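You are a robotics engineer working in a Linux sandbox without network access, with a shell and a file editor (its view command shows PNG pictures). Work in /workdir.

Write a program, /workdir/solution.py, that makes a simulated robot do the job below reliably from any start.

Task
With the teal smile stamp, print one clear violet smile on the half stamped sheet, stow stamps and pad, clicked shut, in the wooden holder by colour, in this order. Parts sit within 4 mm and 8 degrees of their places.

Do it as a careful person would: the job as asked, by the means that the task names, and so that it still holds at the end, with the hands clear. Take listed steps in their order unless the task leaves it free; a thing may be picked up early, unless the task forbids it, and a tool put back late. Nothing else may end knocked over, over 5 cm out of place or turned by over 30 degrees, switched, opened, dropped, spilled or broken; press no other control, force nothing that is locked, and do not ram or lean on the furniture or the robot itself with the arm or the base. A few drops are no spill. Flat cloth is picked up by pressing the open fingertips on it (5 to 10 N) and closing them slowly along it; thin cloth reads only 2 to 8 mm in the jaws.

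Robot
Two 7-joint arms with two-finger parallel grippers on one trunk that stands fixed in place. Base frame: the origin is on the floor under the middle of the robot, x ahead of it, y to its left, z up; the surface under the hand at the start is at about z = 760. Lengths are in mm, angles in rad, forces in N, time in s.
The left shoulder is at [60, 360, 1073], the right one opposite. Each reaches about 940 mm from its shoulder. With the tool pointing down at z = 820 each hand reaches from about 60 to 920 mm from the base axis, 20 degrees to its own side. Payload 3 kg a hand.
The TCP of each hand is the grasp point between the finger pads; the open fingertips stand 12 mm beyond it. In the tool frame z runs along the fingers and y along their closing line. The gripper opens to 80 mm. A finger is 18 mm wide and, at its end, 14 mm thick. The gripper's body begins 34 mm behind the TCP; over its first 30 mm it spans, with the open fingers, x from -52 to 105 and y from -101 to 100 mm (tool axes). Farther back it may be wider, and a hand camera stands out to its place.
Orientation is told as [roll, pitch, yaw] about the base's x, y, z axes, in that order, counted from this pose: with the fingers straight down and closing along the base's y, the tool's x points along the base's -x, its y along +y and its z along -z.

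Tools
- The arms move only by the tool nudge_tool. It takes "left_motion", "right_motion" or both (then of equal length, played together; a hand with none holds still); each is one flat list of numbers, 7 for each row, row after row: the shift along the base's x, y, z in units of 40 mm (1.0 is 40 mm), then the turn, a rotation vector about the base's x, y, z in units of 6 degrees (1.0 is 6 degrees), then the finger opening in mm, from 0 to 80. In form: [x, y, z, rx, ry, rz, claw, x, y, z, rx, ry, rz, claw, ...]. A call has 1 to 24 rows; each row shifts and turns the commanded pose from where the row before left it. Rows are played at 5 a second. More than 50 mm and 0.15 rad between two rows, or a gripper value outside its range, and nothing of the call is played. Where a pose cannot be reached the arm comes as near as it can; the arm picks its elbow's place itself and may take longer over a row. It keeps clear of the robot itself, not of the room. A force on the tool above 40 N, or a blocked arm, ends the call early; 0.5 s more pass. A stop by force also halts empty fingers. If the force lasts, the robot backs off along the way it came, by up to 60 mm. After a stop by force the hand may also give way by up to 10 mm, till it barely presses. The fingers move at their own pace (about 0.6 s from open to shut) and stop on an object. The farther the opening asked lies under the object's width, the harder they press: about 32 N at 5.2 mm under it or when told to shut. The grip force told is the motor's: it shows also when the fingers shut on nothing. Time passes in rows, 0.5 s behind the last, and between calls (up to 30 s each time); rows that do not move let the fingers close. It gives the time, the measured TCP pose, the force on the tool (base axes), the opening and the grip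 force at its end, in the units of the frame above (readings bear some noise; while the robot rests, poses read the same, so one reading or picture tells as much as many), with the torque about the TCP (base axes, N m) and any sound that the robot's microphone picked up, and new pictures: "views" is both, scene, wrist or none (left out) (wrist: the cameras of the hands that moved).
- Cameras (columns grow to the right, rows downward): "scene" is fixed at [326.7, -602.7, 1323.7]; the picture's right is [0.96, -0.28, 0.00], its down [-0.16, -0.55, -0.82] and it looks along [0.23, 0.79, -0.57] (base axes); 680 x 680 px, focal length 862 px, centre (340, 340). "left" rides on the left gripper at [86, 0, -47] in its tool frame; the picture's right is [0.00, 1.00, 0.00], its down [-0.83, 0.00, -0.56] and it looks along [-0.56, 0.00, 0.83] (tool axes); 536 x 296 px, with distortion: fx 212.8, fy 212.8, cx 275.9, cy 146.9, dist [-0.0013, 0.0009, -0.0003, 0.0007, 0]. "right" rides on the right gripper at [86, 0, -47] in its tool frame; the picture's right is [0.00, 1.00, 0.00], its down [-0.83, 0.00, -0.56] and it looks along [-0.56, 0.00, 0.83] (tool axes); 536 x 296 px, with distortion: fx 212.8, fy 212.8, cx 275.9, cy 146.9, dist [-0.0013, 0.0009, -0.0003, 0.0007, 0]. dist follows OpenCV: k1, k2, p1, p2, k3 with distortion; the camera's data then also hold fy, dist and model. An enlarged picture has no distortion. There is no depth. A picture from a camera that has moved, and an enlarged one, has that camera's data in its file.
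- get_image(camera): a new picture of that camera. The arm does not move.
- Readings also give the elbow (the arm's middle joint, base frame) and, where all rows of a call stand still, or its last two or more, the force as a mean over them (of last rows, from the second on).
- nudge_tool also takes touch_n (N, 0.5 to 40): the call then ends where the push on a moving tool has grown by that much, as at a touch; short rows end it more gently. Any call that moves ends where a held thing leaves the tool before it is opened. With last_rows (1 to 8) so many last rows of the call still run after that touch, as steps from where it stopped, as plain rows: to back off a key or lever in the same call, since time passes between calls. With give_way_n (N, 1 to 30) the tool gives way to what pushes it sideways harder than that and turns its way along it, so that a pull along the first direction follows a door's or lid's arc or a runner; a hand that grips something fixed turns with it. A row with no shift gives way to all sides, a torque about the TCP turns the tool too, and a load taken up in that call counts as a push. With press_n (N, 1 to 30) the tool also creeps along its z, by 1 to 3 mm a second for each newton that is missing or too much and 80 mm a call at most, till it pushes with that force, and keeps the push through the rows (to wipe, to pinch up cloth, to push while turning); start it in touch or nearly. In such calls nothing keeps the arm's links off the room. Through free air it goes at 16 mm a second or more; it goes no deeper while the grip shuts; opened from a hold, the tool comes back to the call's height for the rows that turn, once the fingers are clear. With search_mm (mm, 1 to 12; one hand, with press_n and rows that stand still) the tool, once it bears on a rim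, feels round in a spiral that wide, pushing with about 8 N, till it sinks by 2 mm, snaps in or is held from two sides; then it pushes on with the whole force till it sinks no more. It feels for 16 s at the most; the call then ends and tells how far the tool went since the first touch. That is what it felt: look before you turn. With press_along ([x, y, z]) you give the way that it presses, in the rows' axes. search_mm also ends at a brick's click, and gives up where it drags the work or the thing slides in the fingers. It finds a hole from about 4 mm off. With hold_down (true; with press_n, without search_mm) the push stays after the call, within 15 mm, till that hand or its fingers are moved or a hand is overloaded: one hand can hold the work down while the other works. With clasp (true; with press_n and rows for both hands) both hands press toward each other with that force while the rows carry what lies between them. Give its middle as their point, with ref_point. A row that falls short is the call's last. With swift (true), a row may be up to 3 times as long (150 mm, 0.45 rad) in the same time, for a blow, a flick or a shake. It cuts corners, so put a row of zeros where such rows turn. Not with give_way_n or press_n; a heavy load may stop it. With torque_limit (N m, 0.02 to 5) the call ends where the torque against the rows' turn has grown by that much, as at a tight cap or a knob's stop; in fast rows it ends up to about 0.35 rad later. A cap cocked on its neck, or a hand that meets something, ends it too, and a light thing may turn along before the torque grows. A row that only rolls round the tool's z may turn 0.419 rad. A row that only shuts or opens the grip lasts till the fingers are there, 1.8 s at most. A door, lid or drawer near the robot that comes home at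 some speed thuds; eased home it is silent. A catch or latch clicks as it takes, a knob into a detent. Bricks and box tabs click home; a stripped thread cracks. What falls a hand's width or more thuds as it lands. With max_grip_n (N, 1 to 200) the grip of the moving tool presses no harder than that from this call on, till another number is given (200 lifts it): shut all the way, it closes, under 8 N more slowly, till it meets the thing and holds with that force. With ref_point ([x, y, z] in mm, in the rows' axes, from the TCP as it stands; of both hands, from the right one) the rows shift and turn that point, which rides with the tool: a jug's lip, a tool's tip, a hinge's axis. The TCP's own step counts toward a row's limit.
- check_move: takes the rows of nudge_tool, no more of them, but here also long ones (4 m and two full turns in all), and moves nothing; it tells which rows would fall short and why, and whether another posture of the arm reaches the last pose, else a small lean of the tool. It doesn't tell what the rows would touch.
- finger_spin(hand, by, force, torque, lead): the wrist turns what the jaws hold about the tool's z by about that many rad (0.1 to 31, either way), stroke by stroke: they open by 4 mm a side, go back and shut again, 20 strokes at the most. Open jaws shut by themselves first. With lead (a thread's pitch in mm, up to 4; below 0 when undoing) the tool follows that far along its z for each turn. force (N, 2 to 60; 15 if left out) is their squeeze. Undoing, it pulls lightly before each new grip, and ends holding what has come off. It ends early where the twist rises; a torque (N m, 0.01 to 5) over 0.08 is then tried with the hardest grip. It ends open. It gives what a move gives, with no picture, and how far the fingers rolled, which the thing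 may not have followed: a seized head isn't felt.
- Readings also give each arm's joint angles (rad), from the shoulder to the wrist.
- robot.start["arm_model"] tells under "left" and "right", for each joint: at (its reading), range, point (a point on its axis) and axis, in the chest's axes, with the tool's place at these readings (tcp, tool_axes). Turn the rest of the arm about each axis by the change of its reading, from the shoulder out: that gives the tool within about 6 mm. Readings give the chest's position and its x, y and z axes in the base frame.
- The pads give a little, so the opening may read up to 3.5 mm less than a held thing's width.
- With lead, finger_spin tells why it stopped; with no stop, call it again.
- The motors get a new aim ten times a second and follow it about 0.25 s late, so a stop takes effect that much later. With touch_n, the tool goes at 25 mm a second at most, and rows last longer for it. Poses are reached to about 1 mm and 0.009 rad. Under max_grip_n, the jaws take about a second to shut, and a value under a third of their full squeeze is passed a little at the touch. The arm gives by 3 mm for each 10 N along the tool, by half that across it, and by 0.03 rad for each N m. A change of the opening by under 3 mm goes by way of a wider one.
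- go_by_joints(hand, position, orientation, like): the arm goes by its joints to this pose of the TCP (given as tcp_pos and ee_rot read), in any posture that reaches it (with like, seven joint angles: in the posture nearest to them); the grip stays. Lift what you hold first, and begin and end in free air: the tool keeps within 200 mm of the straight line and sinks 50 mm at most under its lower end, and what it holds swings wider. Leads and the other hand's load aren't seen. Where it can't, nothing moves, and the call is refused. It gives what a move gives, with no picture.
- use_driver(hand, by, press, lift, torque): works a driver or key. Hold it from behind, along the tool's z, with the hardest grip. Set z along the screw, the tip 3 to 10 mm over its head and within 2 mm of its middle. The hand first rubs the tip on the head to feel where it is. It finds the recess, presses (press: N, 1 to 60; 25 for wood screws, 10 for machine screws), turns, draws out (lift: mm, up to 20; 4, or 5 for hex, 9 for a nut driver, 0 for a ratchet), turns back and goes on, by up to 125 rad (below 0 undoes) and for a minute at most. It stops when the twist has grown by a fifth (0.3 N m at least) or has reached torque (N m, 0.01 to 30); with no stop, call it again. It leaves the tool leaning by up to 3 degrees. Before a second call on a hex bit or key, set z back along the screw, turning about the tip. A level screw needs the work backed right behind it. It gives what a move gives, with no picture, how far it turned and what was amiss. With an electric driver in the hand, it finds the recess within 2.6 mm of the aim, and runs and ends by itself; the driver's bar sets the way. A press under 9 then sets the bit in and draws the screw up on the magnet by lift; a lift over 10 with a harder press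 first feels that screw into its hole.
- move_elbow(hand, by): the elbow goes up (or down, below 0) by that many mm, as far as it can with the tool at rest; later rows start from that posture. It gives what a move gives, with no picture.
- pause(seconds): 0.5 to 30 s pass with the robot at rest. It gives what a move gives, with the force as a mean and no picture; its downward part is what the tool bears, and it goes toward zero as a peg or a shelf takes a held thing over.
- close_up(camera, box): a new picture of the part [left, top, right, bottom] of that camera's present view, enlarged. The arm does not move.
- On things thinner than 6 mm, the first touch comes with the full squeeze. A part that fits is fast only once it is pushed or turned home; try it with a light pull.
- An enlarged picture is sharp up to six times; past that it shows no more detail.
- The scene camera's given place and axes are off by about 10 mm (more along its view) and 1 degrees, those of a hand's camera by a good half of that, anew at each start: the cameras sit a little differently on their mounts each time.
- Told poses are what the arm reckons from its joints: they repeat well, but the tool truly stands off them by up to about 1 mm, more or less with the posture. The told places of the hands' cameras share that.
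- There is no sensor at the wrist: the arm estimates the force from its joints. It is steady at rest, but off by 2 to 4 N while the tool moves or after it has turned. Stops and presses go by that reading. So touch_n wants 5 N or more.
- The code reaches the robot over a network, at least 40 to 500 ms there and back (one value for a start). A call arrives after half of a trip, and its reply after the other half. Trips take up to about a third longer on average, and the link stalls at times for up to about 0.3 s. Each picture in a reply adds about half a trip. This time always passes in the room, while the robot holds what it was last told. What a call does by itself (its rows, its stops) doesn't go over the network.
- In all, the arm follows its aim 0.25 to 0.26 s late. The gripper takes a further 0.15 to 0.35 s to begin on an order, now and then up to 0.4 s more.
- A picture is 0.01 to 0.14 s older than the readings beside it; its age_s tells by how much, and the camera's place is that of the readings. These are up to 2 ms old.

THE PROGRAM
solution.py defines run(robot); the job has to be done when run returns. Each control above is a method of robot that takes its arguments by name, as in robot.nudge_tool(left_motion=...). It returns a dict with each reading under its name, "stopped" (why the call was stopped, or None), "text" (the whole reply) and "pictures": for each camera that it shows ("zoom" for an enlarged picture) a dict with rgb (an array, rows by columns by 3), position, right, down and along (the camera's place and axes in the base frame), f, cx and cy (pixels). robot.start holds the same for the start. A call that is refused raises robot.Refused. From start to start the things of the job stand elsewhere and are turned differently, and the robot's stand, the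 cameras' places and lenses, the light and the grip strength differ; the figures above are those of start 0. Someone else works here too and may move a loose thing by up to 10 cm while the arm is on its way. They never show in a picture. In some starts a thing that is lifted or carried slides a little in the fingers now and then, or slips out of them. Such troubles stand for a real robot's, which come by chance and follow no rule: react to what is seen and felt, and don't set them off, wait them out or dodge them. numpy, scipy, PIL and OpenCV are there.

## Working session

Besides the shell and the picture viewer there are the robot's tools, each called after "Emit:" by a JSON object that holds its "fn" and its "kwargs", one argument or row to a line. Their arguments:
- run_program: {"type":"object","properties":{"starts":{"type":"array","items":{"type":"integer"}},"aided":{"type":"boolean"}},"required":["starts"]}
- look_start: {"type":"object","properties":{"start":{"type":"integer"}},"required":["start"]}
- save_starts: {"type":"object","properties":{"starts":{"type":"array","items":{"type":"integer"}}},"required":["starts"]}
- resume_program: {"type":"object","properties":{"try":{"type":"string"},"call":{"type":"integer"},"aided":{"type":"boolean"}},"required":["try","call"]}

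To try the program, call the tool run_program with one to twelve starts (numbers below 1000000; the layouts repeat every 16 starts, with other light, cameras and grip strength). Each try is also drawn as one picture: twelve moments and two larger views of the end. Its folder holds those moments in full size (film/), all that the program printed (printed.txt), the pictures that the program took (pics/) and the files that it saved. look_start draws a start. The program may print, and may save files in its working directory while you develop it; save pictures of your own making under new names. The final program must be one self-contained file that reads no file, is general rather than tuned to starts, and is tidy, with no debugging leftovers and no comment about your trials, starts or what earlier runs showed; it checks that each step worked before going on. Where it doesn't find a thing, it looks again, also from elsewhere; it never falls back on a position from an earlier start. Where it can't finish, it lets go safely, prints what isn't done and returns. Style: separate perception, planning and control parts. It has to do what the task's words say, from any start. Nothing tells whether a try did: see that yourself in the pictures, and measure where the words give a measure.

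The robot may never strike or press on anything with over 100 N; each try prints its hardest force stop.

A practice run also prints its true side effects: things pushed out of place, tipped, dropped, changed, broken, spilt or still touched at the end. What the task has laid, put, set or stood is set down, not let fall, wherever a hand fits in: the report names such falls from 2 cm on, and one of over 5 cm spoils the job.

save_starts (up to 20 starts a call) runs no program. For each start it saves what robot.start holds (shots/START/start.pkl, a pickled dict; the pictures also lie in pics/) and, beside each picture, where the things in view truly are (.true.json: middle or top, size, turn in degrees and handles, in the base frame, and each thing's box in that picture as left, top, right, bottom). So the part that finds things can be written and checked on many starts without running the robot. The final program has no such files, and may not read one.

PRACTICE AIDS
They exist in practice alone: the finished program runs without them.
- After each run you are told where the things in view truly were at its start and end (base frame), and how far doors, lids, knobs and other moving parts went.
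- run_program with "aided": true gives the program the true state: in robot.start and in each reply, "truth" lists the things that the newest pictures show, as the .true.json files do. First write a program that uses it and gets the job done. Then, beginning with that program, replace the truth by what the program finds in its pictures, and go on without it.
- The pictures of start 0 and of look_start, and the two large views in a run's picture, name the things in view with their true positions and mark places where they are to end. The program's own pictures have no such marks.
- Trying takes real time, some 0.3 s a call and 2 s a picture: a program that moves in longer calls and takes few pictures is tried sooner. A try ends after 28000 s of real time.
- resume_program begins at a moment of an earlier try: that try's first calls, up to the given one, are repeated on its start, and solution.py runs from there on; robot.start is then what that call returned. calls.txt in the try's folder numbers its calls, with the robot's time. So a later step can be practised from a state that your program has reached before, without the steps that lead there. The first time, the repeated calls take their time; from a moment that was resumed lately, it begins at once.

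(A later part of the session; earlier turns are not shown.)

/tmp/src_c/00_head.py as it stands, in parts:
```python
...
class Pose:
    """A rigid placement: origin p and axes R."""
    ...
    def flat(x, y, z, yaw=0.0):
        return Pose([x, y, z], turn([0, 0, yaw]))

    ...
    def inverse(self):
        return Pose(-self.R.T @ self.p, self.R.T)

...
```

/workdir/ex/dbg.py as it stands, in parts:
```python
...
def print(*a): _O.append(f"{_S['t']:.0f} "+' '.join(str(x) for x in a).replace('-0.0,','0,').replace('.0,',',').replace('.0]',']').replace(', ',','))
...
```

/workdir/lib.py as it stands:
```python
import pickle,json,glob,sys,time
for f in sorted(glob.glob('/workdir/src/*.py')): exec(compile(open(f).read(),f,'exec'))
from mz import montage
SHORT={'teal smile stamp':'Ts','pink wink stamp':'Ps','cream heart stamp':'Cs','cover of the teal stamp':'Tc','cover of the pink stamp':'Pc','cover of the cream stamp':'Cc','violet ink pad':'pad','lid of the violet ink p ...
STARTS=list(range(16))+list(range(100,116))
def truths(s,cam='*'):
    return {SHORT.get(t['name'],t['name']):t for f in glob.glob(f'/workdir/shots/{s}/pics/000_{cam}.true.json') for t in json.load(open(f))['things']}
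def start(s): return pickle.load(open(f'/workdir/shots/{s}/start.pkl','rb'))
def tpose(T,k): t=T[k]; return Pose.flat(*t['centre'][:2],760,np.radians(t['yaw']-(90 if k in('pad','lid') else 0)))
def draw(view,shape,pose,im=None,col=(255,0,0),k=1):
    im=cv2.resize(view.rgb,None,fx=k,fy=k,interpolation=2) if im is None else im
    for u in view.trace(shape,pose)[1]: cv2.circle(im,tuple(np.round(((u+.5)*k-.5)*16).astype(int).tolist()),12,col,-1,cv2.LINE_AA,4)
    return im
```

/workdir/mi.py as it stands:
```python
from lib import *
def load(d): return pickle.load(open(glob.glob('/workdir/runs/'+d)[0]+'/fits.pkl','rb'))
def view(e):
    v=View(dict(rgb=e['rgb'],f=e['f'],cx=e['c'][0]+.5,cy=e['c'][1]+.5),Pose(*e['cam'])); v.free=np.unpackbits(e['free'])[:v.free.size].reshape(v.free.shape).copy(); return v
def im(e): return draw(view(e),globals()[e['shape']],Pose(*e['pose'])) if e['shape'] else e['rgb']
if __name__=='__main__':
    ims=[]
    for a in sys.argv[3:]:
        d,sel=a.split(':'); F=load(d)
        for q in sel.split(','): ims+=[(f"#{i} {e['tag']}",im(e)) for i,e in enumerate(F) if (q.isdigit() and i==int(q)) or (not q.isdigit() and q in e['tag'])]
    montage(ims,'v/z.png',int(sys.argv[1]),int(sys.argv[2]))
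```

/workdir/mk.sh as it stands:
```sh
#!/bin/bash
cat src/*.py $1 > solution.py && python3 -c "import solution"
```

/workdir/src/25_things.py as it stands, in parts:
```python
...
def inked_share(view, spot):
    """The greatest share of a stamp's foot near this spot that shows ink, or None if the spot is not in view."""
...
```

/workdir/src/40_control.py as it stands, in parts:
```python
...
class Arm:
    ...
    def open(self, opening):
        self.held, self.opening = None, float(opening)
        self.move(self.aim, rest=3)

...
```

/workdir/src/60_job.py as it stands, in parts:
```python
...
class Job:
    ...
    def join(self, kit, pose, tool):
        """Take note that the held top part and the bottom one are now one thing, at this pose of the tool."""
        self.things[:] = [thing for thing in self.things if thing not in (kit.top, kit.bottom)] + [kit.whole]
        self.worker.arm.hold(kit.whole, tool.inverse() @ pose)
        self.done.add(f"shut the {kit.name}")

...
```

Emit:
{"fn": "resume_program", "kwargs": {
  "try": "051_start219",
  "call": 103,
  "aided": true
}}

```text
start 219: the program ran to its end; ended at 142 s after 1 calls; force stops 0; side effects: none; picture: runs/053_start219/film.png
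truly, at the start (base frame, mm): teal smile stamp middle [751.0, -72.0, 780.0], turned 130.0 degrees; half stamped sheet middle [673.0, -341.0, 760.0], its own corners [[513.0, -255.0, 760.0], [539.0, -464.0, 760.0], [834.0, -427.0, 760.0], [808.0, -219.0, 761.0]], 100% lying open; wooden stamp holder middle [781.0, 81.0, 774.0], turned 90.0 degrees; violet ink pad middle [571.0, -167.0, 766.0], turned -136.0 degrees; cover of the teal stamp middle [586.0, -60.0, 763.0], turned -38.0 degrees; cover of the pink stamp middle [550.0, 147.0, 763.0], turned 96.0 degrees; cover of the cream stamp middle [585.0, 19.0, 763.0], turned -99.0 degrees; lid of the violet ink pad middle [745.0, -166.0, 766.0], turned 70.0 degrees; pink wink stamp middle [665.0, -85.0, 780.0], turned 13.0 degrees; cream heart stamp middle [875.0, -75.0, 780.0], turned -78.0 degrees
truly, at the end (base frame, mm): teal smile stamp middle [575.0, -403.0, 780.0], turned 83.0 degrees; half stamped sheet middle [673.0, -341.0, 760.0], its own corners [[513.0, -255.0, 760.0], [539.0, -464.0, 760.0], [834.0, -427.0, 760.0], [808.0, -219.0, 761.0]], 100% lying open; wooden stamp holder middle [781.0, 81.0, 774.0], turned 90.0 degrees; violet ink pad middle [571.0, -167.0, 766.0], turned -136.0 degrees; cover of the teal stamp middle [586.0, -60.0, 763.0], turned -38.0 degrees; cover of the pink stamp middle [550.0, 147.0, 763.0], turned 96.0 degrees; cover of the cream stamp middle [585.0, 19.0, 763.0], turned -99.0 degrees; lid of the violet ink pad middle [745.0, -166.0, 766.0], turned 70.0 degrees; pink wink stamp middle [665.0, -85.0, 780.0], turned 13.0 degrees; cream heart stamp middle [875.0, -75.0, 780.0], turned -78.0 degrees
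```

```bash
cd /workdir; ./mk.sh ex/dbg.py; cat > t37.py <<'EOF'
from mi import *
import re
def sheet(s):
    T=truths(s%16); return Pose.flat(*T['sheet']['centre'][:2],760,np.radians(7.1))
R=[]
for d in sorted(glob.glob('runs/04[1269]_*')+glob.glob('runs/045_*')+glob.glob('runs/05[01]_*')):
    s=int(d.split('start')[1]); F=pickle.load(open(d+'/fits.pkl','rb')); S=sheet(s).inverse()
    for i,e in enumerate(F):
        if 'smile' in e['tag'] or 'mode' in e:
            spot=e['spot'] if 'mode' in e else [x for x in F[:i] if x['name']=='teal stamp'][-1]['pose'][0]
            sh=inked_share(view(e),spot)
            if sh: R.append((*np.round(S(spot)[:2]).astype(int),round(float(sh),2),d[5:8]+str(e.get('mode',[''])[0])[:1]))
            if sh and sh>.8: break
R.sort(key=lambda r:(r[0]//12,r[1]))
print(' '.join(f'{x},{y}:{int(s*100)}{"*" if s>.45 else ""}/{t[1:]}' for x,y,s,t in R if not t.endswith('c') or s>.8))
EOF
python3 t37.py
```

```text
Traceback (most recent call last):
  File "/workdir/t37.py", line 7, in <module>
    s=int(d.split('start')[1]); F=pickle.load(open(d+'/fits.pkl','rb')); S=sheet(s).inverse()
                                              ~~~~^^^^^^^^^^^^^^^^^^^^
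FileNotFoundError: [Errno 2] No such file or directory: 'runs/045_start10/fits.pkl'
```

```bash
cd /workdir && wc -l src/*.py && cat src/60_job.py
```

```text
   104 src/00_head.py
   144 src/10_solids.py
    75 src/15_parts.py
   237 src/20_view.py
   263 src/25_things.py
    93 src/30_chain.py
   299 src/35_plan.py
   237 src/40_control.py
   396 src/50_skills.py
   273 src/60_job.py
  2121 total


# ======================================================================================
# The job
# ======================================================================================


class Kit:
    """Two parts that click together, and the place in the holder where the whole belongs.

    overgrip: how much too deep the top part is carried for the click; force: what the click takes at the most.
    """

    BACK_TO_FRONT_PRICE = 5

    def __init__(self, name, top, bottom, whole, seat, holder, home, force, opening, overgrip=0.0):
        self.name, self.top, self.bottom, self.whole = name, top, bottom, whole
        self.seat, self.holder, self.home = seat, holder, home
        self.force, self.opening, self.overgrip = force, opening, overgrip
        self.symmetry = top.looks.symmetry
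        self.prices = np.array([0, self.BACK_TO_FRONT_PRICE]) if self.symmetry else 0

    def seat_site(self):
        goals = turned((self.bottom.pose @ self.seat).raised(self.overgrip), self.symmetry)
        return Site(self.bottom, goals, self.prices, self.opening - 6, True)

    def home_site(self, part=Pose()):
        goals = [goal @ part for goal in turned(self.holder.pose @ self.home, self.symmetry)]
        return Site(self.holder, goals, self.prices, self.opening, True)

    @property
    def sites_of_top(self):
        """The sites that one grip on the top part is to serve."""
        return [self.seat_site] + ([] if self.overgrip else [partial(self.home_site, self.seat)])


def stamp_kit(colour, holder):
    stamp, shut = (Item(f"{colour} stamp", stamp_looks(colour, shape), stamp_grips(), 36, (11, 27))
                   for shape in (STAMP, SHUT_STAMP))
    cover = Thing(f"{colour} cover", cover_looks(colour))
    return Kit(f"{colour} stamp", stamp, cover, shut, Pose(COVER_FLOOR * UP), holder, RINGS[colour], 11, 30)


def pad_kit(holder):
    lid = Item("lid", LID_LOOKS, box_grips(3), 72, (55, 62))
    shut = Item("pad", SHUT_PAD_LOOKS, box_grips(9.6, LID_SEAT.p[1]), 74, (55, 66))
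    return Kit("pad", lid, Thing("pad", PAD_LOOKS), shut, LID_SEAT, holder, FRAME, 15, 68, overgrip=3.0)


class Job:
    """The steps of the job in their order. A step that finds an earlier one undone strikes it from the done ones."""

    ATTEMPTS, SECONDS = 7, 2400
    FIND, INK, PRESS, CHECK = "find a blank place", "ink the teal stamp", "print the smile", "check the print"
    CLEAR_PRINT = (0.12, 0.62)

    def __init__(self, robot):
        self.holder, self.sheet = Thing("holder", HOLDER_LOOKS), Thing("sheet", SHEET_LOOKS)
        self.kits = [stamp_kit(colour, self.holder) for colour in COLOURS] + [pad_kit(self.holder)]
        self.stamp, self.pad = self.kits[0].top, self.kits[-1].bottom
        self.things = [self.holder, self.pad, *(kit.top for kit in self.kits[::-1]),
                       *(kit.bottom for kit in self.kits[:-1]), self.sheet]
        self.worker = Worker(robot, self.things)
        self.spots, self.mark, self.smears, self.misses = NOTHING, None, 0, 0
        self.steps = {self.FIND: self.find_blank_place, self.INK: self.ink, self.PRESS: self.press,
                      self.CHECK: self.check_print}
        for kit in self.kits:
            self.steps[f"shut the {kit.name}"] = partial(self.shut, kit)
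            self.steps[f"stow the {kit.name}"] = partial(self.stow, kit)
        self.steps["check the holder"] = self.check_holder
        self.done = set()

    # ---- the print

    def ink_site(self):
        return Site(self.pad, turned(Pose(self.pad.pose(FELT_MIDDLE)), 0), 0, 20, True)

    def print_site(self):
        free = self.worker.room.table_gap(self.spots[:, None] + circle(16, 5), self.stamp).min(1) > 4
        return Site(None, turned(Pose(self.spots[free.argmax()]), 0), 0, self.stamp.opening, True)

    def find_blank_place(self):
        worker = self.worker
        if worker.room.corner is None:
            worker.calibrate()
            worker.room.corner = worker.table_corner()
        worker.use("right")
        worker.survey()
        for yaw in (None, np.pi, np.pi / 2, 0):
            if yaw is None or worker.view_from_above(self.sheet.pose.p, 330, yaw):
                pose, score, view = worker.examine(self.sheet, self.sheet.pose)
                if score > LIKELY and view.shows(pose(SHEET_LOOKS.marks[0][1])).mean() > 0.8:
                    self.spots = pose(blank_spots(view, pose))
                    if len(self.spots):
                        return
        self.sheet.lose(self.sheet.pose.p)
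        raise Trouble("the sheet shows no blank place")

    def ink(self):
        tool, _ = self.worker.bring(self.stamp, self.ink_site, [self.print_site])
        arm = self.worker.arm
        self.stamp.inked_on = self.pad
        arm.home_in(tool.raised(4), (7, 3, 0))
        above = arm.touch_down(tool, 5)
        if abs(above) > 3.5:
            raise Trouble("the stamp did not meet the pad at its height")
        above = arm.press(11, rows=8).p[2] - tool.p[2] - 0.6
        arm.grip = arm.grip.shifted(-above * arm.pose.R[2])
        self.worker.rise()

    def press(self):
        """Stand the stamp on the sheet and push on its top: standing free, it sits flat and does not drag the paper."""
        worker, stamp = self.worker, self.stamp
        tool, _ = worker.bring(stamp, self.print_site)
        worker.arm.home_in(tool.raised(2), (10, 6, 3, 0))
        worker.release(stamp.opening)
        _, tool = worker.approach(stamp, pushing_grips, 0)
        arm, hull = worker.arm, stamp.pose(stamp.shape.hull)
        if stamp.pose.tilt > 0.1:
            raise Trouble("the stamp did not stay upright")
        if not is_blank(arm.close_up(stamp.pose.p[None], 24).without([hull]), stamp.pose.p):
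            self.done.discard(self.FIND)
            raise Trouble("the stamp does not stand on blank paper")
        arm.home_in(tool.raised(2.5), (12, 8, 5, 2.5, 0))
        self.mark = Thing("print", cover_looks("violet"), stamp.pose)
        self.done.add(self.PRESS)
        arm.dab(tool.p[2], 9 + 3 * self.misses)

    def look_at_print(self):
        """With the stamp lifted off it: the share of the print's place that is inked."""
        worker, spot = self.worker, self.mark.pose.p
        for attempt in range(4):
            if attempt:
                worker.look_past_load(self.mark, anew=attempt > 1)
            share = inked_share(worker.arm.close_up(spot[None], 34), spot)
            if share is not None:
                return share
        raise Trouble("the print is not to be seen")

    def check_print(self):
        worker = self.worker
        if worker.arm.held is not self.stamp:
            worker.pick(self.stamp, self.kits[0].sites_of_top)
        share = self.look_at_print()
        if share < self.CLEAR_PRINT[0]:
            worker.arm.wiggle()
            share = self.look_at_print()
        if share < self.CLEAR_PRINT[0]:
            self.misses += 1
            self.done -= {self.INK, self.PRESS}
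            raise Trouble("the stamp left no print")
        if share > self.CLEAR_PRINT[1]:
            self.smears += 1
            if self.smears == 1:
                self.done -= {self.FIND, self.INK, self.PRESS}
                raise Trouble("the print is smeared")
            print("not done: a clear print; the second one is smeared too")

    # ---- shutting and stowing

    def shut(self, kit):
        """Press the top part home on the bottom one, and make sure that this comes up with it."""
        worker = self.worker
        worker.bring(kit.top, kit.seat_site, kit.sites_of_top[1:])
        arm, link, bottom = worker.arm, worker.link, kit.bottom
        if bottom.looks.plain:
            bottom.put(pin_down(arm.close_up(bottom.pose(bottom.shape.hull), 9), bottom.looks, bottom.pose))
        tool = worker.tool_for(kit.seat_site(), arm.grip)
        arm.home_in(tool.raised(8 - kit.overgrip))
        link.sounds.clear()
        arm.touch_down(tool, 1.0)
        if kit.overgrip:
            arm.grip_higher(kit.overgrip)
        above = arm.press(8).p[2] - tool.p[2]
        if above < 1.8 + kit.overgrip:
            above = arm.press(kit.force).p[2] - tool.p[2]
        if not link.heard("snap", "click"):
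            arm.sound_grip = None if kit.overgrip else arm.sound_grip
            raise Trouble(f"the {kit.name} did not click shut; it stopped {above:.1f} mm over its seat")
        self.join(kit, bottom.pose if kit.symmetry else tool @ arm.grip @ kit.seat.inverse(), tool)
        if kit.overgrip:
            worker.release(kit.opening)
            worker.pick(kit.whole, [kit.home_site])
        worker.look_past_load(bottom)
        if worker.confirm(bottom):
            self.part(kit)
            raise Trouble(f"the {bottom.name} stayed on the table")

    def join(self, kit, pose, tool):
        """Take note that the held top part and the bottom one are now one thing, at this pose of the tool."""
        self.things[:] = [thing for thing in self.things if thing not in (kit.top, kit.bottom)] + [kit.whole]
        self.worker.arm.hold(kit.whole, tool.inverse() @ pose)
        self.done.add(f"shut the {kit.name}")

    def part(self, kit):
        """Take note that the two parts have come apart."""
        arm = self.worker.arm
        self.things[:] = [thing for thing in self.things if thing is not kit.whole] + [kit.top, kit.bottom]
        for thing in (kit.top, kit.bottom, kit.whole):
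            thing.lose(arm.pose.p)
        if arm.held is kit.whole:
            arm.hold(kit.top, arm.grip @ kit.seat, sound=False)
        self.done.discard(f"shut the {kit.name}")

    def check_shut(self, kit):
        if self.worker.link.heard("pop"):
            self.part(kit)
            raise Trouble(f"the {kit.name} popped open")

    def stow(self, kit):
        worker, item = self.worker, kit.whole
        self.check_shut(kit)
        tool, visit = worker.bring(item, kit.home_site)
        self.check_shut(kit)
        arm = worker.arm
        arm.home_in(tool.raised(11))
        if arm.touch_down(tool, 3) > 2.5 and arm.press(6).p[2] - tool.p[2] > 2.5:
            raise Trouble(f"the {kit.name} did not go down into its place")
        worker.release(kit.opening)
        arm.move(visit.look.at_height(max(visit.look.p[2], arm.aim.p[2])))
        self.check_shut(kit)
        self.check_home(kit)

    def check_home(self, kit):
        """Make sure by sight that a kit sits in its place in the holder."""
        worker, item = self.worker, kit.whole
        self.holder.riders.pop(item, None)
        expected, home = item.pose, self.holder.pose(kit.home.p)
        if not worker.confirm(item):
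            view = worker.arm.picture()
            item.lose(expected.p)
            if not worker.search(view, item, thorough=False) and colour_match(view, item.looks, expected) > 0.5:
                item.put(expected)
        if item.pose is None or np.linalg.norm(item.pose.p - home) > 4.5:
            self.done.discard(f"stow the {kit.name}")
            raise Trouble(f"the {kit.name} is not in its place")
        self.holder.riders[item] = self.holder.pose.inverse() @ Pose(home, item.pose.R)

    def check_holder(self):
        self.worker.view_from_above(self.holder.pose.p, 250, self.worker.arm.aim.yaw + np.pi)
        self.worker.confirm(self.holder)
        for kit in self.kits:
            self.check_home(kit)

    # ---- the whole

    def open_steps(self):
        return [name for name in self.steps if name not in self.done]

    def work(self):
        """Do the first open step again and again, until none is left, one has failed too often or time is up."""
        failures, link = Counter(), self.worker.link
        while self.open_steps() and max(failures.values(), default=0) < self.ATTEMPTS and link.seconds < self.SECONDS:
            name = self.open_steps()[0]
            try:
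                self.steps[name]()
                self.done.add(name)
                print("done:", name)
            except Trouble as trouble:
                print(f"{name}: {trouble}")
                failures[name] += trouble.attempts
                self.worker.recover(regrip=failures[name] % 2 == 0)


def run(robot):
    job = Job(robot)
    try:
        job.work()
    finally:
        if job.worker.room.corner is not None:
            job.worker.withdraw()
        if job.open_steps():
            print("not done:", ", ".join(job.open_steps()))
```

```bash
cd /workdir && cat src/50_skills.py
```

```text
# ======================================================================================
# Skills: finding, taking and bringing things
# ======================================================================================


class Item(Thing):
    """A thing that the hands take: its grips, the opening for them and the range that the shut jaws then read."""

    def __init__(self, name, looks, grips, opening, widths):
        super().__init__(name, looks)
        self.grips, self.opening, self.widths = grips, opening, widths
        self.inked_on = None

    def grips_at(self, pose):
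        return lying_grips(self.shape) if pose.lying else self.grips

    def pick_site(self, pose=None, opening=None):
        """The site for taking it. A lying stamp may be taken a little askew: the closing fingers turn it."""
        pose = pose or self.pose
        goals, prices = [pose] if self.looks.symmetry else turned(pose, 0), 0
        if pose.lying:
            skews = np.array([0, -0.25, 0.25, -0.5, 0.5])
            goals, prices = [pose.turned_about(pose(26 * UP), skew * UP) for skew in skews], 8 * np.abs(skews)
        return Site(Thing(self.name, self.looks, pose), goals, prices, self.opening if opening is None else opening, False)


class Worker:
    """Looks for things, takes them and brings them to their sites, with one arm at a time."""

    # Places to look at, from the table's corner; then the camera's distance, and the tool's yaw in degrees.
    STATIONS = [(250, -350, 420, 180), (350, -240, 300, 120), (150, -200, 300, 90), (200, -520, 330, 180),
                (330, -330, 280, 30), (250, -150, 260, 150), (120, -350, 260, 0), (420, -300, 240, 180)]

    def __init__(self, robot, things):
        self.link = Link(robot)
        self.arms = {name: Arm(self.link, name) for name in ("left", "right")}
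        self.room = Room(things)
        self.planner = Planner({name: arm.chain for name, arm in self.arms.items()},
                               {name: arm.mount for name, arm in self.arms.items()}, self.room)
        self.arm = self.arms["left"]
        self.last_goal = self.arm.joints

    # ---- moving about

    def hand(self):
        return self.planner.hand(self.arm.name, self.arm.width, self.arm.load)

    def rise(self):
        """Lift the hand and its load to carrying height."""
        points = self.arm.pose(np.vstack(self.hand()[1:]))
        missing = TABLE_TOP + CARRY_HEIGHT - points[:, 2].min()
        while missing < 80 and self.room.table_gap(points + max(missing, 0) * UP).min() < 9:
            missing = max(missing, 0) + 6
        if missing > 5:
            self.arm.lift(missing + 4)

    def travel(self, joints, pose=None):
        self.rise()
        self.last_goal = joints
        route = self.planner.route(self.hand(), self.arm.joints, joints)
        if route is None:
            raise Trouble(f"there is no clear way for the {self.arm.name} arm")
        for stop in route[:-1]:
            self.arm.swing(stop)
        self.arm.swing(joints, pose)

    def rest(self):
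        if self.arm.held:
            self.set_aside()
        self.travel(self.planner.rests[self.arm.name])

    def use(self, name):
        if name != self.arm.name:
            self.rest()
            self.arm = self.arms[name]

    def view_from_above(self, spot, distance, first_yaw=np.pi):
        """Bring the camera over a spot. Tells whether the arm could do that."""
        yaws = first_yaw + np.radians([0, -20, 20, -45, 45, -70, 70, -100, 100, -140, 140, 180])
        if not self.arm.held and self.arm.opening < 70:
            self.rise()
            self.arm.open(80)
        for lean in np.radians([-28, -10, -45, 5]):
            found = self.planner.viewpoint(self.hand(), spot, yaws, lean, distance)
            if found:
                with suppress(Trouble):
                    self.travel(found[1], found[0])
                    return True
        return False

    # ---- looking

    def calibrate(self):
        for arm in self.arms.values():
            if abs(arm.width - 80) > 1:
                arm.open(80)
            for _ in range(3):
                if arm.calibrate():
                    break
                arm.move(arm.aim.shifted([-40, 0, 0]))
            self.planner.mounts[arm.name] = arm.mount

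    def table_corner(self):
        """The table's corner at the wall: one that two pictures agree on, or else the outermost that any shows."""
        scene = self.link.call("get_image", camera="scene")["pictures"]["scene"]
        corners = [find_corner(View(scene, camera_pose(scene)))]
        for look in range(3):
            if look:
                self.arm.move(self.arm.aim.shifted([-45, -25, 0]))
            corner = find_corner(self.arm.picture())
            if corner and any(np.linalg.norm(other.p - corner.p) < 60 for other in filter(None, corners)):
                return corner
            corners.append(corner)
        if not any(corners):
            raise NotFound("the table's corner at the wall is not to be seen")
        return max(filter(None, corners), key=lambda corner: corner.p[1] - corner.p[0])

    def in_the_way(self, eye, thing, pose):
        """The hulls of the other things that may cover some of this thing at this pose."""
        heights, distance = pose(thing.shape.hull)[:, 2], np.linalg.norm(pose.p - eye)
        for other in self.room.others(thing):
            hull = other.pose(other.shape.hull)
            if hull[:, 2].max() > heights.max() + (-3 if np.linalg.norm(other.pose.p - eye) < distance else 3):
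                yield hull

    def examine(self, thing, guess):
        """Take a close-up of a place. Gives the thing's best pose there, how well it fits, and the close-up."""
        view = self.arm.close_up(guess(thing.shape.hull), 20 if guess.lying else 9)
        view = view.without(self.in_the_way(view.pose.p, thing, guess))
        return *recognise(view, thing.looks, guess, thing.fallen), view

    def confirm(self, thing):
        """Look closely at a thing where it is taken to be. Tells whether it is there, and takes note of its pose."""
        pose, score, _ = self.examine(thing, thing.pose)
        there = score > (PLAUSIBLE if np.linalg.norm(pose.p - thing.pose.p) < 3 else LIKELY)
        if there:
            thing.put(pose)
        return there

    def guesses(self, view, thing, finder):
        """The few most promising poses of a thing in a wide picture."""
        found = []
        for rest in thing.rests():
            poses = (pose for pose in finder(view, thing.looks, self.room.corner, rest)
                     if colour_match(view, thing.looks, pose) > 0.5 and self.room.can_rest(thing, pose))
            found += itertools.islice(poses, 4)
        return sorted(found, key=lambda pose: -promise(view, thing.looks, pose))[:3 + len(thing.rests()) // 2]

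    def search(self, view, thing, thorough=True):
        """Look for a thing everywhere in a wide picture. Tells whether it was found."""
        ways = [(view, poses_by_colour)]
        if thorough and not thing.looks.symmetry:
            hulls = [other.pose(other.shape.hull) for other in self.room.others(thing) if other.shape.height > 1]
            ways.append((view.without(hulls), poses_by_outline))
        best, highest = None, LIKELY
        for guess in (guess for part, finder in ways for guess in self.guesses(part, thing, finder)):
            pose, score, close_up = self.examine(thing, guess)
            if score > highest and np.linalg.norm(pose(thing.shape.middle) - guess(thing.shape.middle)) > 10:
                pose, score, close_up = self.examine(thing, pose)
            credible = self.room.can_rest(thing, pose) and (not thing.fallen or in_plain_sight(close_up, thing.shape, pose))
            if score > highest and credible:
                best, highest = pose, score
            if highest >= SURE + 0.1 * thing.fallen:
                break
        if best is not None:
            thing.put(best)
        return best is not None

    def missing(self):
        return [thing for thing in self.room.things if thing.pose is None and thing is not self.arm.held]

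    def _stations(self):
        """Take the camera to one place after another: first where things were lost, at last with the other arm."""
        near = [(thing.lost_at, distance, self.arm.aim.yaw + yaw) for distance, yaw in ((210, np.pi), (300, np.pi / 2))
                for thing in self.missing() if thing.lost_at is not None]
        far = [(self.room.corner([x, y, 0]), distance, np.radians(yaw)) for x, y, distance, yaw in self.STATIONS]
        yield from (station for station in near if self.view_from_above(*station))
        if self.arm.held:
            self.set_aside()
        yield from (station for station in far if self.view_from_above(*station))
        self.use("left" if self.arm.name == "right" else "right")
        yield from (station for station in near + far if self.view_from_above(*station))

    def survey(self):
        """Look over the table until all things are found."""
        if not self.missing():
            return
        for count, _ in enumerate(self._stations()):
            view = self.arm.picture()
            for thorough in (False, True):
                for thing in self.missing():
                    if thorough or count == 0:
                        self.search(view, thing, thorough)
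            if not self.missing():
                return
        raise NotFound("not found: " + ", ".join(thing.name for thing in self.missing()))

    def seen_gone(self, view, thing):
        """Whether a wide picture shows the place of a loose thing without the thing's colours."""
        if any(thing in other.riders for other in self.room.things) or colour_match(view, thing.looks, thing.pose) > 0.2:
            return False
        view = view.without(self.in_the_way(view.pose.p, thing, thing.pose))
        return view.shows(thing.pose(thing.looks.marks[0][1])).mean() > 0.7

    def still_there(self, target, leeway=6):
        """Look at the target and at what stands around it. Tells whether all is where the plan took it to be."""
        same, view = True, self.arm.picture()
        if target is not None:
            before = target.pose
            if not self.confirm(target):
                target.lose(before.p)
                self.search(view, target)
            same = target.pose is not None and target.shape.displacement(before, target.pose) < leeway
        for thing in self.room.others(target):
            if self.seen_gone(view, thing):
                before = thing.pose
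                self.search(view, thing, thorough=False)
                same &= np.linalg.norm(thing.pose.p - before.p) < 6
        return same

    def look_past_load(self, target, anew=False):
        """Lift the held item so that the camera sees the target under it; anew, with the hand turned another way."""
        self.rise()
        arm, item = self.arm, self.arm.held
        over = Pose(target.pose.p + 20 * UP, (arm.aim @ arm.grip).R)
        goals = turned(over, item.looks.symmetry) if anew else [over]
        visit = self.planner.visit(arm.name, item, arm.grip, Site(target, goals, 0, arm.width, True))
        if visit is not None and anew:
            self.travel(visit.joints, visit.look)
            self.planner.shun(visit.joints)
        elif visit is not None:
            arm.move(visit.look)

    def check_grip(self):
        """See how the held thing sits in the fingers. Tells whether it is still about as it was."""
        arm, shape, before = self.arm, self.arm.held.shape, self.arm.grip
        hull = arm.pose(arm.load)
        view = arm.close_up(np.vstack([hull, hull - 12 * UP]), 10, hide_load=False)
        view.pose = arm.mount
        seen = fit_in_hand(view, shape, before, -arm.pose.R[2], arm.grip_changed)
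        arm.grip = seen or before
        if arm.sound_grip is not None:
            twist, shift = turn_between(arm.sound_grip.R, arm.grip.R), arm.grip.p - arm.sound_grip.p
            if (seen is None and arm.grip_changed) or np.linalg.norm(twist) > 0.12 or np.linalg.norm(shift) > 9:
                arm.sound_grip = None
        arm.held_width = arm.width
        return arm.sound_grip is not None and shape.displacement(before, arm.grip) < 3

    # ---- handling

    def tool_for(self, site, grip):
        """The tool pose for that goal of the site which lies nearest to how the tool is turned now."""
        tools = [goal @ grip.inverse() for goal in site.goals]
        return min(tools, key=lambda tool: np.linalg.norm(turn_between(self.arm.aim.R, tool.R)))

    def come_over(self, tool, visit, height):
        """From the place of the look, go over the tool pose and sink to this height above it."""
        self.arm.move(tool.at_height(visit.hover.p[2]), rest=0)
        self.arm.move(tool.raised(height), 15)

    def approach(self, item, grips_at, opening, coming=()):
        """Hold a free hand close over an item that has just been looked at. Gives the grip and the tool's pose for it."""
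        for attempt in range(6):
            if attempt > 1:
                self.planner.shun(self.last_goal)
            self.survey()
            site = item.pick_site(opening=opening)
            sites = [site] + [later() for later in coming if not item.pose.lying]
            choice = self.planner.choose_grip(item, grips_at(item.pose), sites, self.arm.name)
            if choice is None:
                item.lose(item.pose.p)
                raise Trouble(f"no hand can get at the {item.name}")
            name, grip, _ = choice
            self.use(name)
            self.rise()
            self.arm.open(opening)
            visit = self.planner.visit(name, item, grip, site)
            self.travel(visit.joints, visit.look)
            if self.still_there(item, 6 + 3 * attempt):
                tool = self.tool_for(item.pick_site(), grip)
                self.come_over(tool, visit, 30)
                view, marks = self.arm.picture(), item.pose(item.looks.marks[0][1])
                if view.shows(marks).mean() < 0.3 or colour_match(view, item.looks, item.pose) > 0.5:
                    return grip, tool
        raise Trouble(f"the {item.name} does not stay in its place")

    def pick(self, item, coming):
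        """Take an item with a grip that suits the sites to come."""
        grip, tool = self.approach(item, item.grips_at, item.opening, coming)
        arm, sound = self.arm, not (item.fallen if item.looks.symmetry else item.pose.lying)
        arm.home_in(tool, (8, 4, 0))
        grip = arm.pose.inverse() @ tool @ Pose([0, tool.inverse()(arm.pose.p)[1], 0]) @ grip
        with suppress(Trouble):
            arm.grasp(slowly=not sound)
        item.lose(item.pose.p)
        if not item.widths[0] < arm.width < item.widths[1]:
            arm.open(item.opening)
            raise Trouble(f"the fingers did not close on the {item.name}")
        arm.hold(item, grip, sound)
        self.rise()

    def release(self, opening):
        """Let go of the held item where it is, and rise."""
        arm, item = self.arm, self.arm.held
        pose = arm.pose @ arm.grip
        lowest = pose(item.shape.hull)[:, 2].min() - TABLE_TOP
        level = min((0, FELT_TOP, BOARD_TOP), key=lambda height: abs(lowest - height))
        item.put(pose if pose.lying else Pose.flat(*pose.p[:2], TABLE_TOP + level, pose.yaw))
        arm.open(opening)
        self.rise()

    def _aside_sites(self, onward):
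        """Sites for the held item, each with the site that the next grip is to reach from there."""
        arm, item = self.arm, self.arm.held
        spots = list(self.room.free_spots(item, np.array([arm.pose.p] + ([onward.goals[0].p] if onward else [])))[:60:3])
        if item.inked_on is not None and item.inked_on.pose is not None and arm.sound_grip is not None:
            spots.insert(0, item.inked_on.pose(FELT_MIDDLE))
        tipped = not item.looks.symmetry and arm.sound_grip is None
        for spot in spots:
            yield standing_site(item, spot, item.opening, tipped), onward
        for spot, yaw in itertools.product(spots if tipped else [], np.radians([-90, -125, -55, 180, 110, 0, 55])):
            laid = Pose.flat(*spot, self.room.corner.yaw + yaw) @ item.shape.tipped(LYING)
            yield Site(None, [laid], 0, item.opening, True), standing_site(item, spot, item.opening, True)

    def _aside_visit(self, onward):
        """Where to set the held item down: if that can be, where a new grip gets on with it."""
        arm, item, first = self.arm, self.arm.held, None
        for site, onward in self._aside_sites(onward):
            visit = self.planner.visit(arm.name, item, arm.grip, site)
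            if visit is not None:
                first, there = first or (site, visit), site.goals[visit.goal]
                choice = onward and self.planner.choose_grip(item, item.grips_at(there), [item.pick_site(there), onward])
                if onward is None or (choice and choice[2] == 2):
                    return site, visit
        if first is None:
            raise Trouble(f"there is no place to set the {item.name} down")
        return first

    def set_aside(self, onward=None):
        """Set the held item down on a free place."""
        self.rise()
        for _ in range(4):
            self.check_grip()
            site, visit = self._aside_visit(onward)
            planned = self.arm.grip
            self.travel(visit.joints, visit.look)
            self.check_grip()
            if self.still_there(None) and self.arm.held.shape.displacement(planned, self.arm.grip) < 4:
                break
        tool = Pose(site.goals[visit.goal].p - visit.hover.R @ self.arm.grip.p, visit.hover.R)
        self.come_over(tool, visit, 20)
        self.arm.touch_down(tool, 3)
        self.arm.move(self.arm.aim.at_height(self.arm.pose.p[2]), rest=0)
        self.release(self.arm.held.opening)

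    def bring(self, item, site, later=()):
        """Hold the item close over a site that has just been looked at. Gives the tool's pose for setting it there."""
        for attempt in range(8):
            if attempt > 2:
                self.planner.shun(self.last_goal)
            self.survey()
            if self.arm.held is not item:
                self.pick(item, [site, *later])
            arm = self.arm
            visit = arm.sound_grip and self.planner.visit(arm.name, item, arm.grip, site())
            if visit is None:
                self.set_aside(arm.sound_grip and site())
                continue
            self.travel(visit.joints, visit.look)
            if self.check_grip() and self.still_there(site().target):
                self.come_over(self.tool_for(site(), arm.grip), visit, 24)
                if self.check_grip():
                    return self.tool_for(site(), arm.grip), visit
        raise Trouble(f"the {item.name} or its place keeps shifting")

    def recover(self, regrip):
        """Get clear after a trouble, so that the next attempt can go another way."""
        self.planner.shun(self.last_goal)
        with suppress(Trouble):
            self.rise()
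            if regrip and self.arm.held:
                self.set_aside()

    def withdraw(self):
        """Set down what is held, if need be right under the hand, and take the arm away."""
        for attempt in range(4):
            try:
                if attempt > 1 and self.arm.held:
                    height = self.arm.pose(self.arm.load)[:, 2].min() - TABLE_TOP
                    self.arm.move(self.arm.aim.raised(-height - 3), 4, touch_n=6)
                    self.release(self.arm.held.opening)
                return self.rest()
            except Trouble as trouble:
                print(f"taking the hands away: {trouble}")
```

```bash
cd /workdir && cat src/40_control.py src/15_parts.py
```

```text
# ======================================================================================
# Control
# ======================================================================================


class Trouble(Exception):
    """A step did not work out. That uses up so many of its attempts."""

    attempts = 1


class NotFound(Trouble):
    """A search from all places was in vain."""

    attempts = 4


class Link:
    """Passes calls to the robot and keeps its newest readings and what it heard."""

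    def __init__(self, robot):
        self.robot, self.readings, self.sounds = robot, robot.start, []

    def call(self, control, **arguments):
        try:
            reply = getattr(self.robot, control)(**arguments)
        except self.robot.Refused as refusal:
            raise Trouble(f"the robot refused {control}: {refusal}") from refusal
        if "left_tcp_pos" in reply:
            self.readings = reply
        if reply.get("heard"):
            self.sounds.append(str(reply["heard"]))
        return reply

    @property
    def seconds(self):
        return self.readings["t"] - self.robot.start["t"]

    def heard(self, *words):
        return any(word in sound for word in words for sound in self.sounds)


class Arm:
    """One arm with its gripper and camera, and what it holds."""

    ROWS = 24
    GIVE_PER_NEWTON = 0.45

    def __init__(self, link, name):
        start = link.readings
        self.link, self.name = link, name
        self.chain = Chain(start["arm_model"][name], Pose(start["chest position"], np.array(start["chest axes"]).T))
        self.lens = start["pictures"][name]
        self.mount = self.pose.inverse() @ camera_pose(self.lens)
        self.aim, self.opening = self.pose, 80.0
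        self.held, self.grip, self.sound_grip, self.held_width = None, None, None, 0.0

    def reading(self, what):
        return np.array(self.link.readings[f"{self.name}_{what}"], float)

    @property
    def pose(self):
        return Pose(self.reading("tcp_pos"), Rotation.from_euler("xyz", self.reading("ee_rot")).as_matrix() @ FINGERS_DOWN)

    @property
    def joints(self):
        return self.reading("joint angles")

    @property
    def width(self):
        return float(self.reading("width"))

    @property
    def grip_changed(self):
        """Whether the jaws tell that the held thing has moved since it was last seen in them."""
        return self.held is not None and abs(self.width - self.held_width) > 0.7

    @property
    def load(self):
        return self.grip(self.held.shape.hull) if self.held else NOTHING

    def _masked(self, picture, hide_load):
        view = View(picture, self.pose @ self.mount)
        for points in np.split(finger_points(self.width), 2) + ([self.load] if self.held and hide_load else []):
            view.hide(self.pose(points))
        return view

    def picture(self):
        return self._masked(self.link.call("get_image", camera=self.name)["pictures"][self.name], True)

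    def _enlarge(self, tool_points):
        size = np.array(self.lens["rgb"].shape[1::-1])
        local = self.mount.inverse()(tool_points)
        pixels = np.clip(local[:, :2] / np.maximum(local[:, 2:], 1) * self.lens["f"] + [self.lens["cx"], self.lens["cy"]], 0, size)
        half = size * max(*np.ptp(pixels, axis=0) / size, 1 / 6) / 2
        middle = np.clip((pixels.min(0) + pixels.max(0)) / 2, half, size - half)
        box = [int(value) for value in np.r_[middle - half, middle + half]]
        return self.link.call("close_up", camera=self.name, box=box)["pictures"]["zoom"]

    def close_up(self, points, margin, hide_load=True):
        around = (points[:, None] + grid(both_ways(margin), both_ways(margin), [0])).reshape(-1, 3)
        return self._masked(self._enlarge(self.pose.inverse()(around)), hide_load)

    def calibrate(self):
        """Find the camera's true place from the open fingers. Tells whether that worked."""
        pictures = [self._enlarge(grid(both_ways(20), [32 * side, 72 * side], [0])) for side in (-1, 1)]
        mount, support = find_mount(pictures, self.mount, self.width)
        if support > 0.8:
            self.mount = mount
        return support > 0.8

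    def _after_move(self, reply, may_touch):
        """Check how a move ended. Tells whether it ended in a touch."""
        short = any("out of reach" in key for key in reply)
        if reply["stopped"] or short:
            self.link.call("pause", seconds=0.6)
            self.aim = self.pose
        if self.held and self.width < 0.5 * self.held_width:
            thing, self.held = self.held, None
            thing.lose((self.pose @ self.grip).p)
            with suppress(Trouble):
                self.open(12)
            raise Trouble(f"the {thing.name} slipped out of the fingers")
        if short:
            raise Trouble(f"the {self.name} arm fell short of its aim")
        if reply["stopped"] and not may_touch:
            raise Trouble(f"the {self.name} arm was stopped: {reply['stopped']}")
        return bool(reply["stopped"])

    def _play(self, poses, **options):
        """Aim at one pose in each row. Tells whether that ended in a touch."""
        for first in range(0, len(poses), self.ROWS):
            motion = []
            for pose in poses[first:first + self.ROWS]:
                motion += [*(pose.p - self.aim.p) / 40, *np.degrees(turn_between(self.aim.R, pose.R)) / 6, self.opening]
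                self.aim = pose
            reply = self.link.call("nudge_tool", **{f"{self.name}_motion": [float(value) for value in motion]}, **options)
            if self._after_move(reply, "touch_n" in options):
                return True
        return False

    def move(self, goal, step=30.0, rest=1, **options):
        """Move on a straight line, step mm in each row, then stand for some rows. Tells whether it ended in a touch."""
        shift, twist = goal.p - self.aim.p, turn_between(self.aim.R, goal.R)
        count = int(np.ceil(max(np.linalg.norm(shift) / step, np.linalg.norm(twist) / 0.1) - 1e-6))
        poses = [Pose(self.aim.p + part * shift, turn(part * twist) @ self.aim.R) for part in np.linspace(0, 1, count + 1)]
        return self._play(poses[1:] + [goal] * rest, **options)

    def swing(self, joints, pose=None):
        """Move on a straight line of the joints, in parts short enough to keep the tool near its own line."""
        start = self.joints
        parts = max(1, int(np.ceil((np.abs(joints - start) / ([1.0] * 6 + [2.0])).max())))
        for part in range(1, parts + 1):
            q = start + (joints - start) * part / parts
            posture = self.chain.forward(q[None])
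            goal = pose if pose is not None and part == parts else Pose(posture.p[0], posture.R[0])
            angles = Rotation.from_matrix(goal.R @ FINGERS_DOWN).as_euler("xyz")
            reply = self.link.call("go_by_joints", hand=self.name, position=goal.p.tolist(),
                                   orientation=angles.tolist(), like=q.tolist())
            self.aim = goal
            self._after_move(reply, False)

    def home_in(self, goal, heights=(9, 6, 3, 0)):
        """Come down to a pose in free air in steps, each of which makes up for the miss of the one before."""
        shift, twist = np.zeros(3), np.zeros(3)
        for height in heights:
            if self.move(Pose(goal.p + height * UP + shift, turn(twist) @ goal.R), 5, touch_n=12):
                raise Trouble(f"the {self.name} hand met something on its way down")
            if self.grip_changed:
                raise Trouble(f"the {self.held.name} slid in the fingers")
            shift += 0.6 * np.clip(goal.p + height * UP - self.pose.p, -3, 3)
            twist += 0.6 * turn_between(self.pose.R, goal.R)

    def touch_down(self, goal, beyond):
        """Sink to a pose, and a little beyond, until something is felt. Gives the height left above the pose."""
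        sideways = 0.5 * (goal.p - self.pose.p) * [1, 1, 0]
        self.move(self.aim.shifted(sideways).raised(goal.p[2] - self.pose.p[2] - beyond), 1, touch_n=6)
        return self.pose.p[2] - goal.p[2]

    @property
    def _outward(self):
        """A pressing tool creeps this way, away from its shoulder, by a third of what the arm gives."""
        return unit((self.aim.p - self.chain.shoulder) * [1, 1, 0])

    def press(self, force, rows=6):
        """From a touch, press down and ease off again. Gives the tool's pose under the force."""
        way = unit(-UP - self._outward / 3)
        self.move(self.aim, rest=rows, press_n=force, press_along=way.tolist())
        pressed = self.pose
        self.aim = Pose(pressed.p + self.GIVE_PER_NEWTON * force * way, self.aim.R)
        self.move(Pose(pressed.p, self.aim.R), 3, rest=0)
        return pressed

    def dab(self, level, force):
        """From just above a level, give one short and straight push of about this force, and rise again."""
        touching = self.aim.raised(level - self.pose.p[2])
        way, tip = -UP - self._outward / 3, 0.001 * np.cross(UP, self._outward)
        depths = self.GIVE_PER_NEWTON * force * np.array([0, 0.5, 1, 1, 1, 0.4, -0.3])
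        self._play([Pose(touching.p + depth * way, turn(depth * tip) @ touching.R) for depth in depths]
                   + [touching.raised(12)])

    def lift(self, height):
        """Rise straight up, gently at first, and take the aim anew in free air."""
        self.move(self.aim.raised(12), 4, rest=2)
        self.aim = self.pose
        if height > 12:
            self.move(self.aim.raised(height - 12), 20, rest=0)

    def wiggle(self):
        self._play([Pose(self.aim.p, turn(yaw * UP) @ self.aim.R) for yaw in 0.13 * np.array([1, 2, 1, 0, -1, -2, -1, 0] * 2)])

    def open(self, opening):
        self.held, self.opening = None, float(opening)
        self.move(self.aim, rest=3)

    def hold(self, item, grip, sound=True):
        """Take note of what the fingers hold, and how. A sound grip is known well enough to fit the item anywhere."""
        self.held, self.held_width, self.grip, self.sound_grip = item, self.width, grip, grip if sound else None

    def grip_higher(self, height):
        """Loosen the fingers on an item that rests on something, and take hold of it so much higher."""
        item, place = self.held, self.pose @ self.grip
        self.open(self.width + 5)
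        self.move(self.aim.raised(height), 2)
        self.opening = 0.0
        self.move(self.aim, rest=3)
        self.hold(item, self.pose.inverse() @ place)

    def grasp(self, slowly):
        """Shut the fingers and take what they hold just off its support."""
        self.opening = 0.0
        if slowly:
            with suppress(Trouble):
                self.move(self.aim, rest=5, max_grip_n=6)
        self._play([self.aim.raised(height) for height in (0, 0, 0, 3, 3)], max_grip_n=200)


def rectangle(x, y, middle, spacing=20):
    corners = np.array([(x, y, 0), (-x, y, 0), (-x, -y, 0), (x, -y, 0), (x, y, 0)]) + middle
    return Lines(zip(corners, corners[1:]), spacing)


def stamp_body(lift=0.0):
    radii = [9.5, 9.5, 10.3, 12.7, 12.82, 12.85, 12.47, 11.91, 11.24, 10.32, 9.47, 8.63, 7.77, 6.7]
    heights = np.array([0, 2, 2.1, 5, 6.5, 8, 9.5, 11, 13, 16, 20, 25, 32, 39.8]) + lift
    top = heights[-1]
    return Round(list(zip(radii, heights)), [(5.45, top), (5.45, top - 1.8), (0, top - 1.8)],
                 rims=[(6.7, top), (5.45, top)])


def cover_body():
    return Round([(12.75, 0), (12.75, 5.6)], [(11.3, 5.6), (11.3, 1.7), (0, 1.7)], rims=[(12.75, 5.6), (11.3, 5.6)])


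def lid_blocks(y=0.0, z=0.0):
    tabs = [Block((47 * end, 49.5 * end), (y - 28.2, y + 23.6), (z, z + 9.7)) for end in (-1, 1)]
    return [Block(both_ways(47.15), (y - 29.65, y + 29.65), (z + 4, z + 11.25)), *tabs]


def lid_label(y=0.0, z=0.0):
    return rectangle(47.15, 29.65, [0, y, z + 11.25], 2.5)


def pad_blocks():
    y = LID_SEAT.p[1]
    return [Block(both_ways(47.45), both_ways(31.85), (0, 6.15), 1),
            Block(both_ways(44.9), (y - 27.4, y + 27.4), (3, 9.45), 1),
            Block(both_ways(43.2), (y - 25.3, y + 25.3), (5, FELT_TOP))]


def holder_solids():
    solids = [Block(both_ways(75), both_ways(70), (0, BOARD_TOP))]
    for ring in RINGS.values():
        solids.append(Round([(19.2, BOARD_TOP), (19.2, 27.6)], [(14.05, 27.6), (14.05, BOARD_TOP)],
                            ring.p[:2], rims=[(14.05, 27.6)]))
    x = FRAME.p[0]
    for side in (-1, 1):
        solids.append(Block((x + 33.6 * side, x + 38.6 * side), both_ways(55.7), (BOARD_TOP, 25.3)))
        solids += [Block((x + 38.4 * side, x + 16.2 * side), (50.7 * end, 55.7 * end), (BOARD_TOP, 25.3))
                   for end in (-1, 1)]
    return solids


def finger_lines(opening):
    """The edges of the open fingers that a hand's camera sees, in the tool frame."""
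    one = np.array([((8.74, 1, -4.88), (8.74, 7, -4.88)), ((-8.76, 1, -4.8), (-8.76, 7, -4.8)),
                    ((3, -0.1, -4.66), (7.5, -0.1, -4.66)), ((-3, -0.03, -4.56), (-7.5, -0.03, -4.56)),
                    ((8.4, 9.41, -4), (8.4, 9.41, 8)), ((8.4, 14.29, -4), (8.4, 14.24, 8)),
                    ((8.9, 16, -6.1), (8.9, 21.76, -15.1)), ((9, 8.22, -6), (9, 13.9, -15)),
                    ((-9.6, 8.67, -6.1), (-9.7, 11.5, -11.17)), ((7.4, 1, 11.45), (7.4, 8, 11.45))])
    one = one + [0, opening / 2, 0]
    return Lines(np.vstack([one + [0.16, 0.1, 0.1], one * [1, -1, 1] + [-0.22, 0.1, 0.1]]), 0.7)


TABLE_TOP, TABLE_DEPTH = 760.0, 540.0
COLOURS = ("teal", "pink", "cream")
BOARD_TOP, FELT_TOP, COVER_FLOOR = 19.8, 11.4, 2.0
RINGS = {colour: Pose([46.3, y, BOARD_TOP]) for colour, y in zip(COLOURS, (-45.75, 0, 45.75))}
FRAME = Pose.flat(-33.9, 0, BOARD_TOP, -np.pi / 2)
LID_SEAT = Pose([0, 2.3, 4.0])
FELT_MIDDLE = np.array([0, LID_SEAT.p[1], FELT_TOP])
LYING = np.radians(101)

STAMP, COVER = Shape(stamp_body()), Shape(cover_body())
SHUT_STAMP = Shape(cover_body(), stamp_body(COVER_FLOOR))
LID, PAD = Shape(*lid_blocks(), outline_only=True, label=lid_label()), Shape(*pad_blocks(), outline_only=True)
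SHUT_PAD = Shape(pad_blocks()[0], *lid_blocks(*LID_SEAT.p[1:]), outline_only=True, label=lid_label(*LID_SEAT.p[1:]))
HOLDER = Shape(*holder_solids())
SHEET = Shape(Block(both_ways(148.5), both_ways(105), (-0.1, 0.1)))
TABLE_CORNER = Lines([((0, 0, 0), (0, -450, 0)), ((0, 0, 0), (350, 0, 0))], 4)
```

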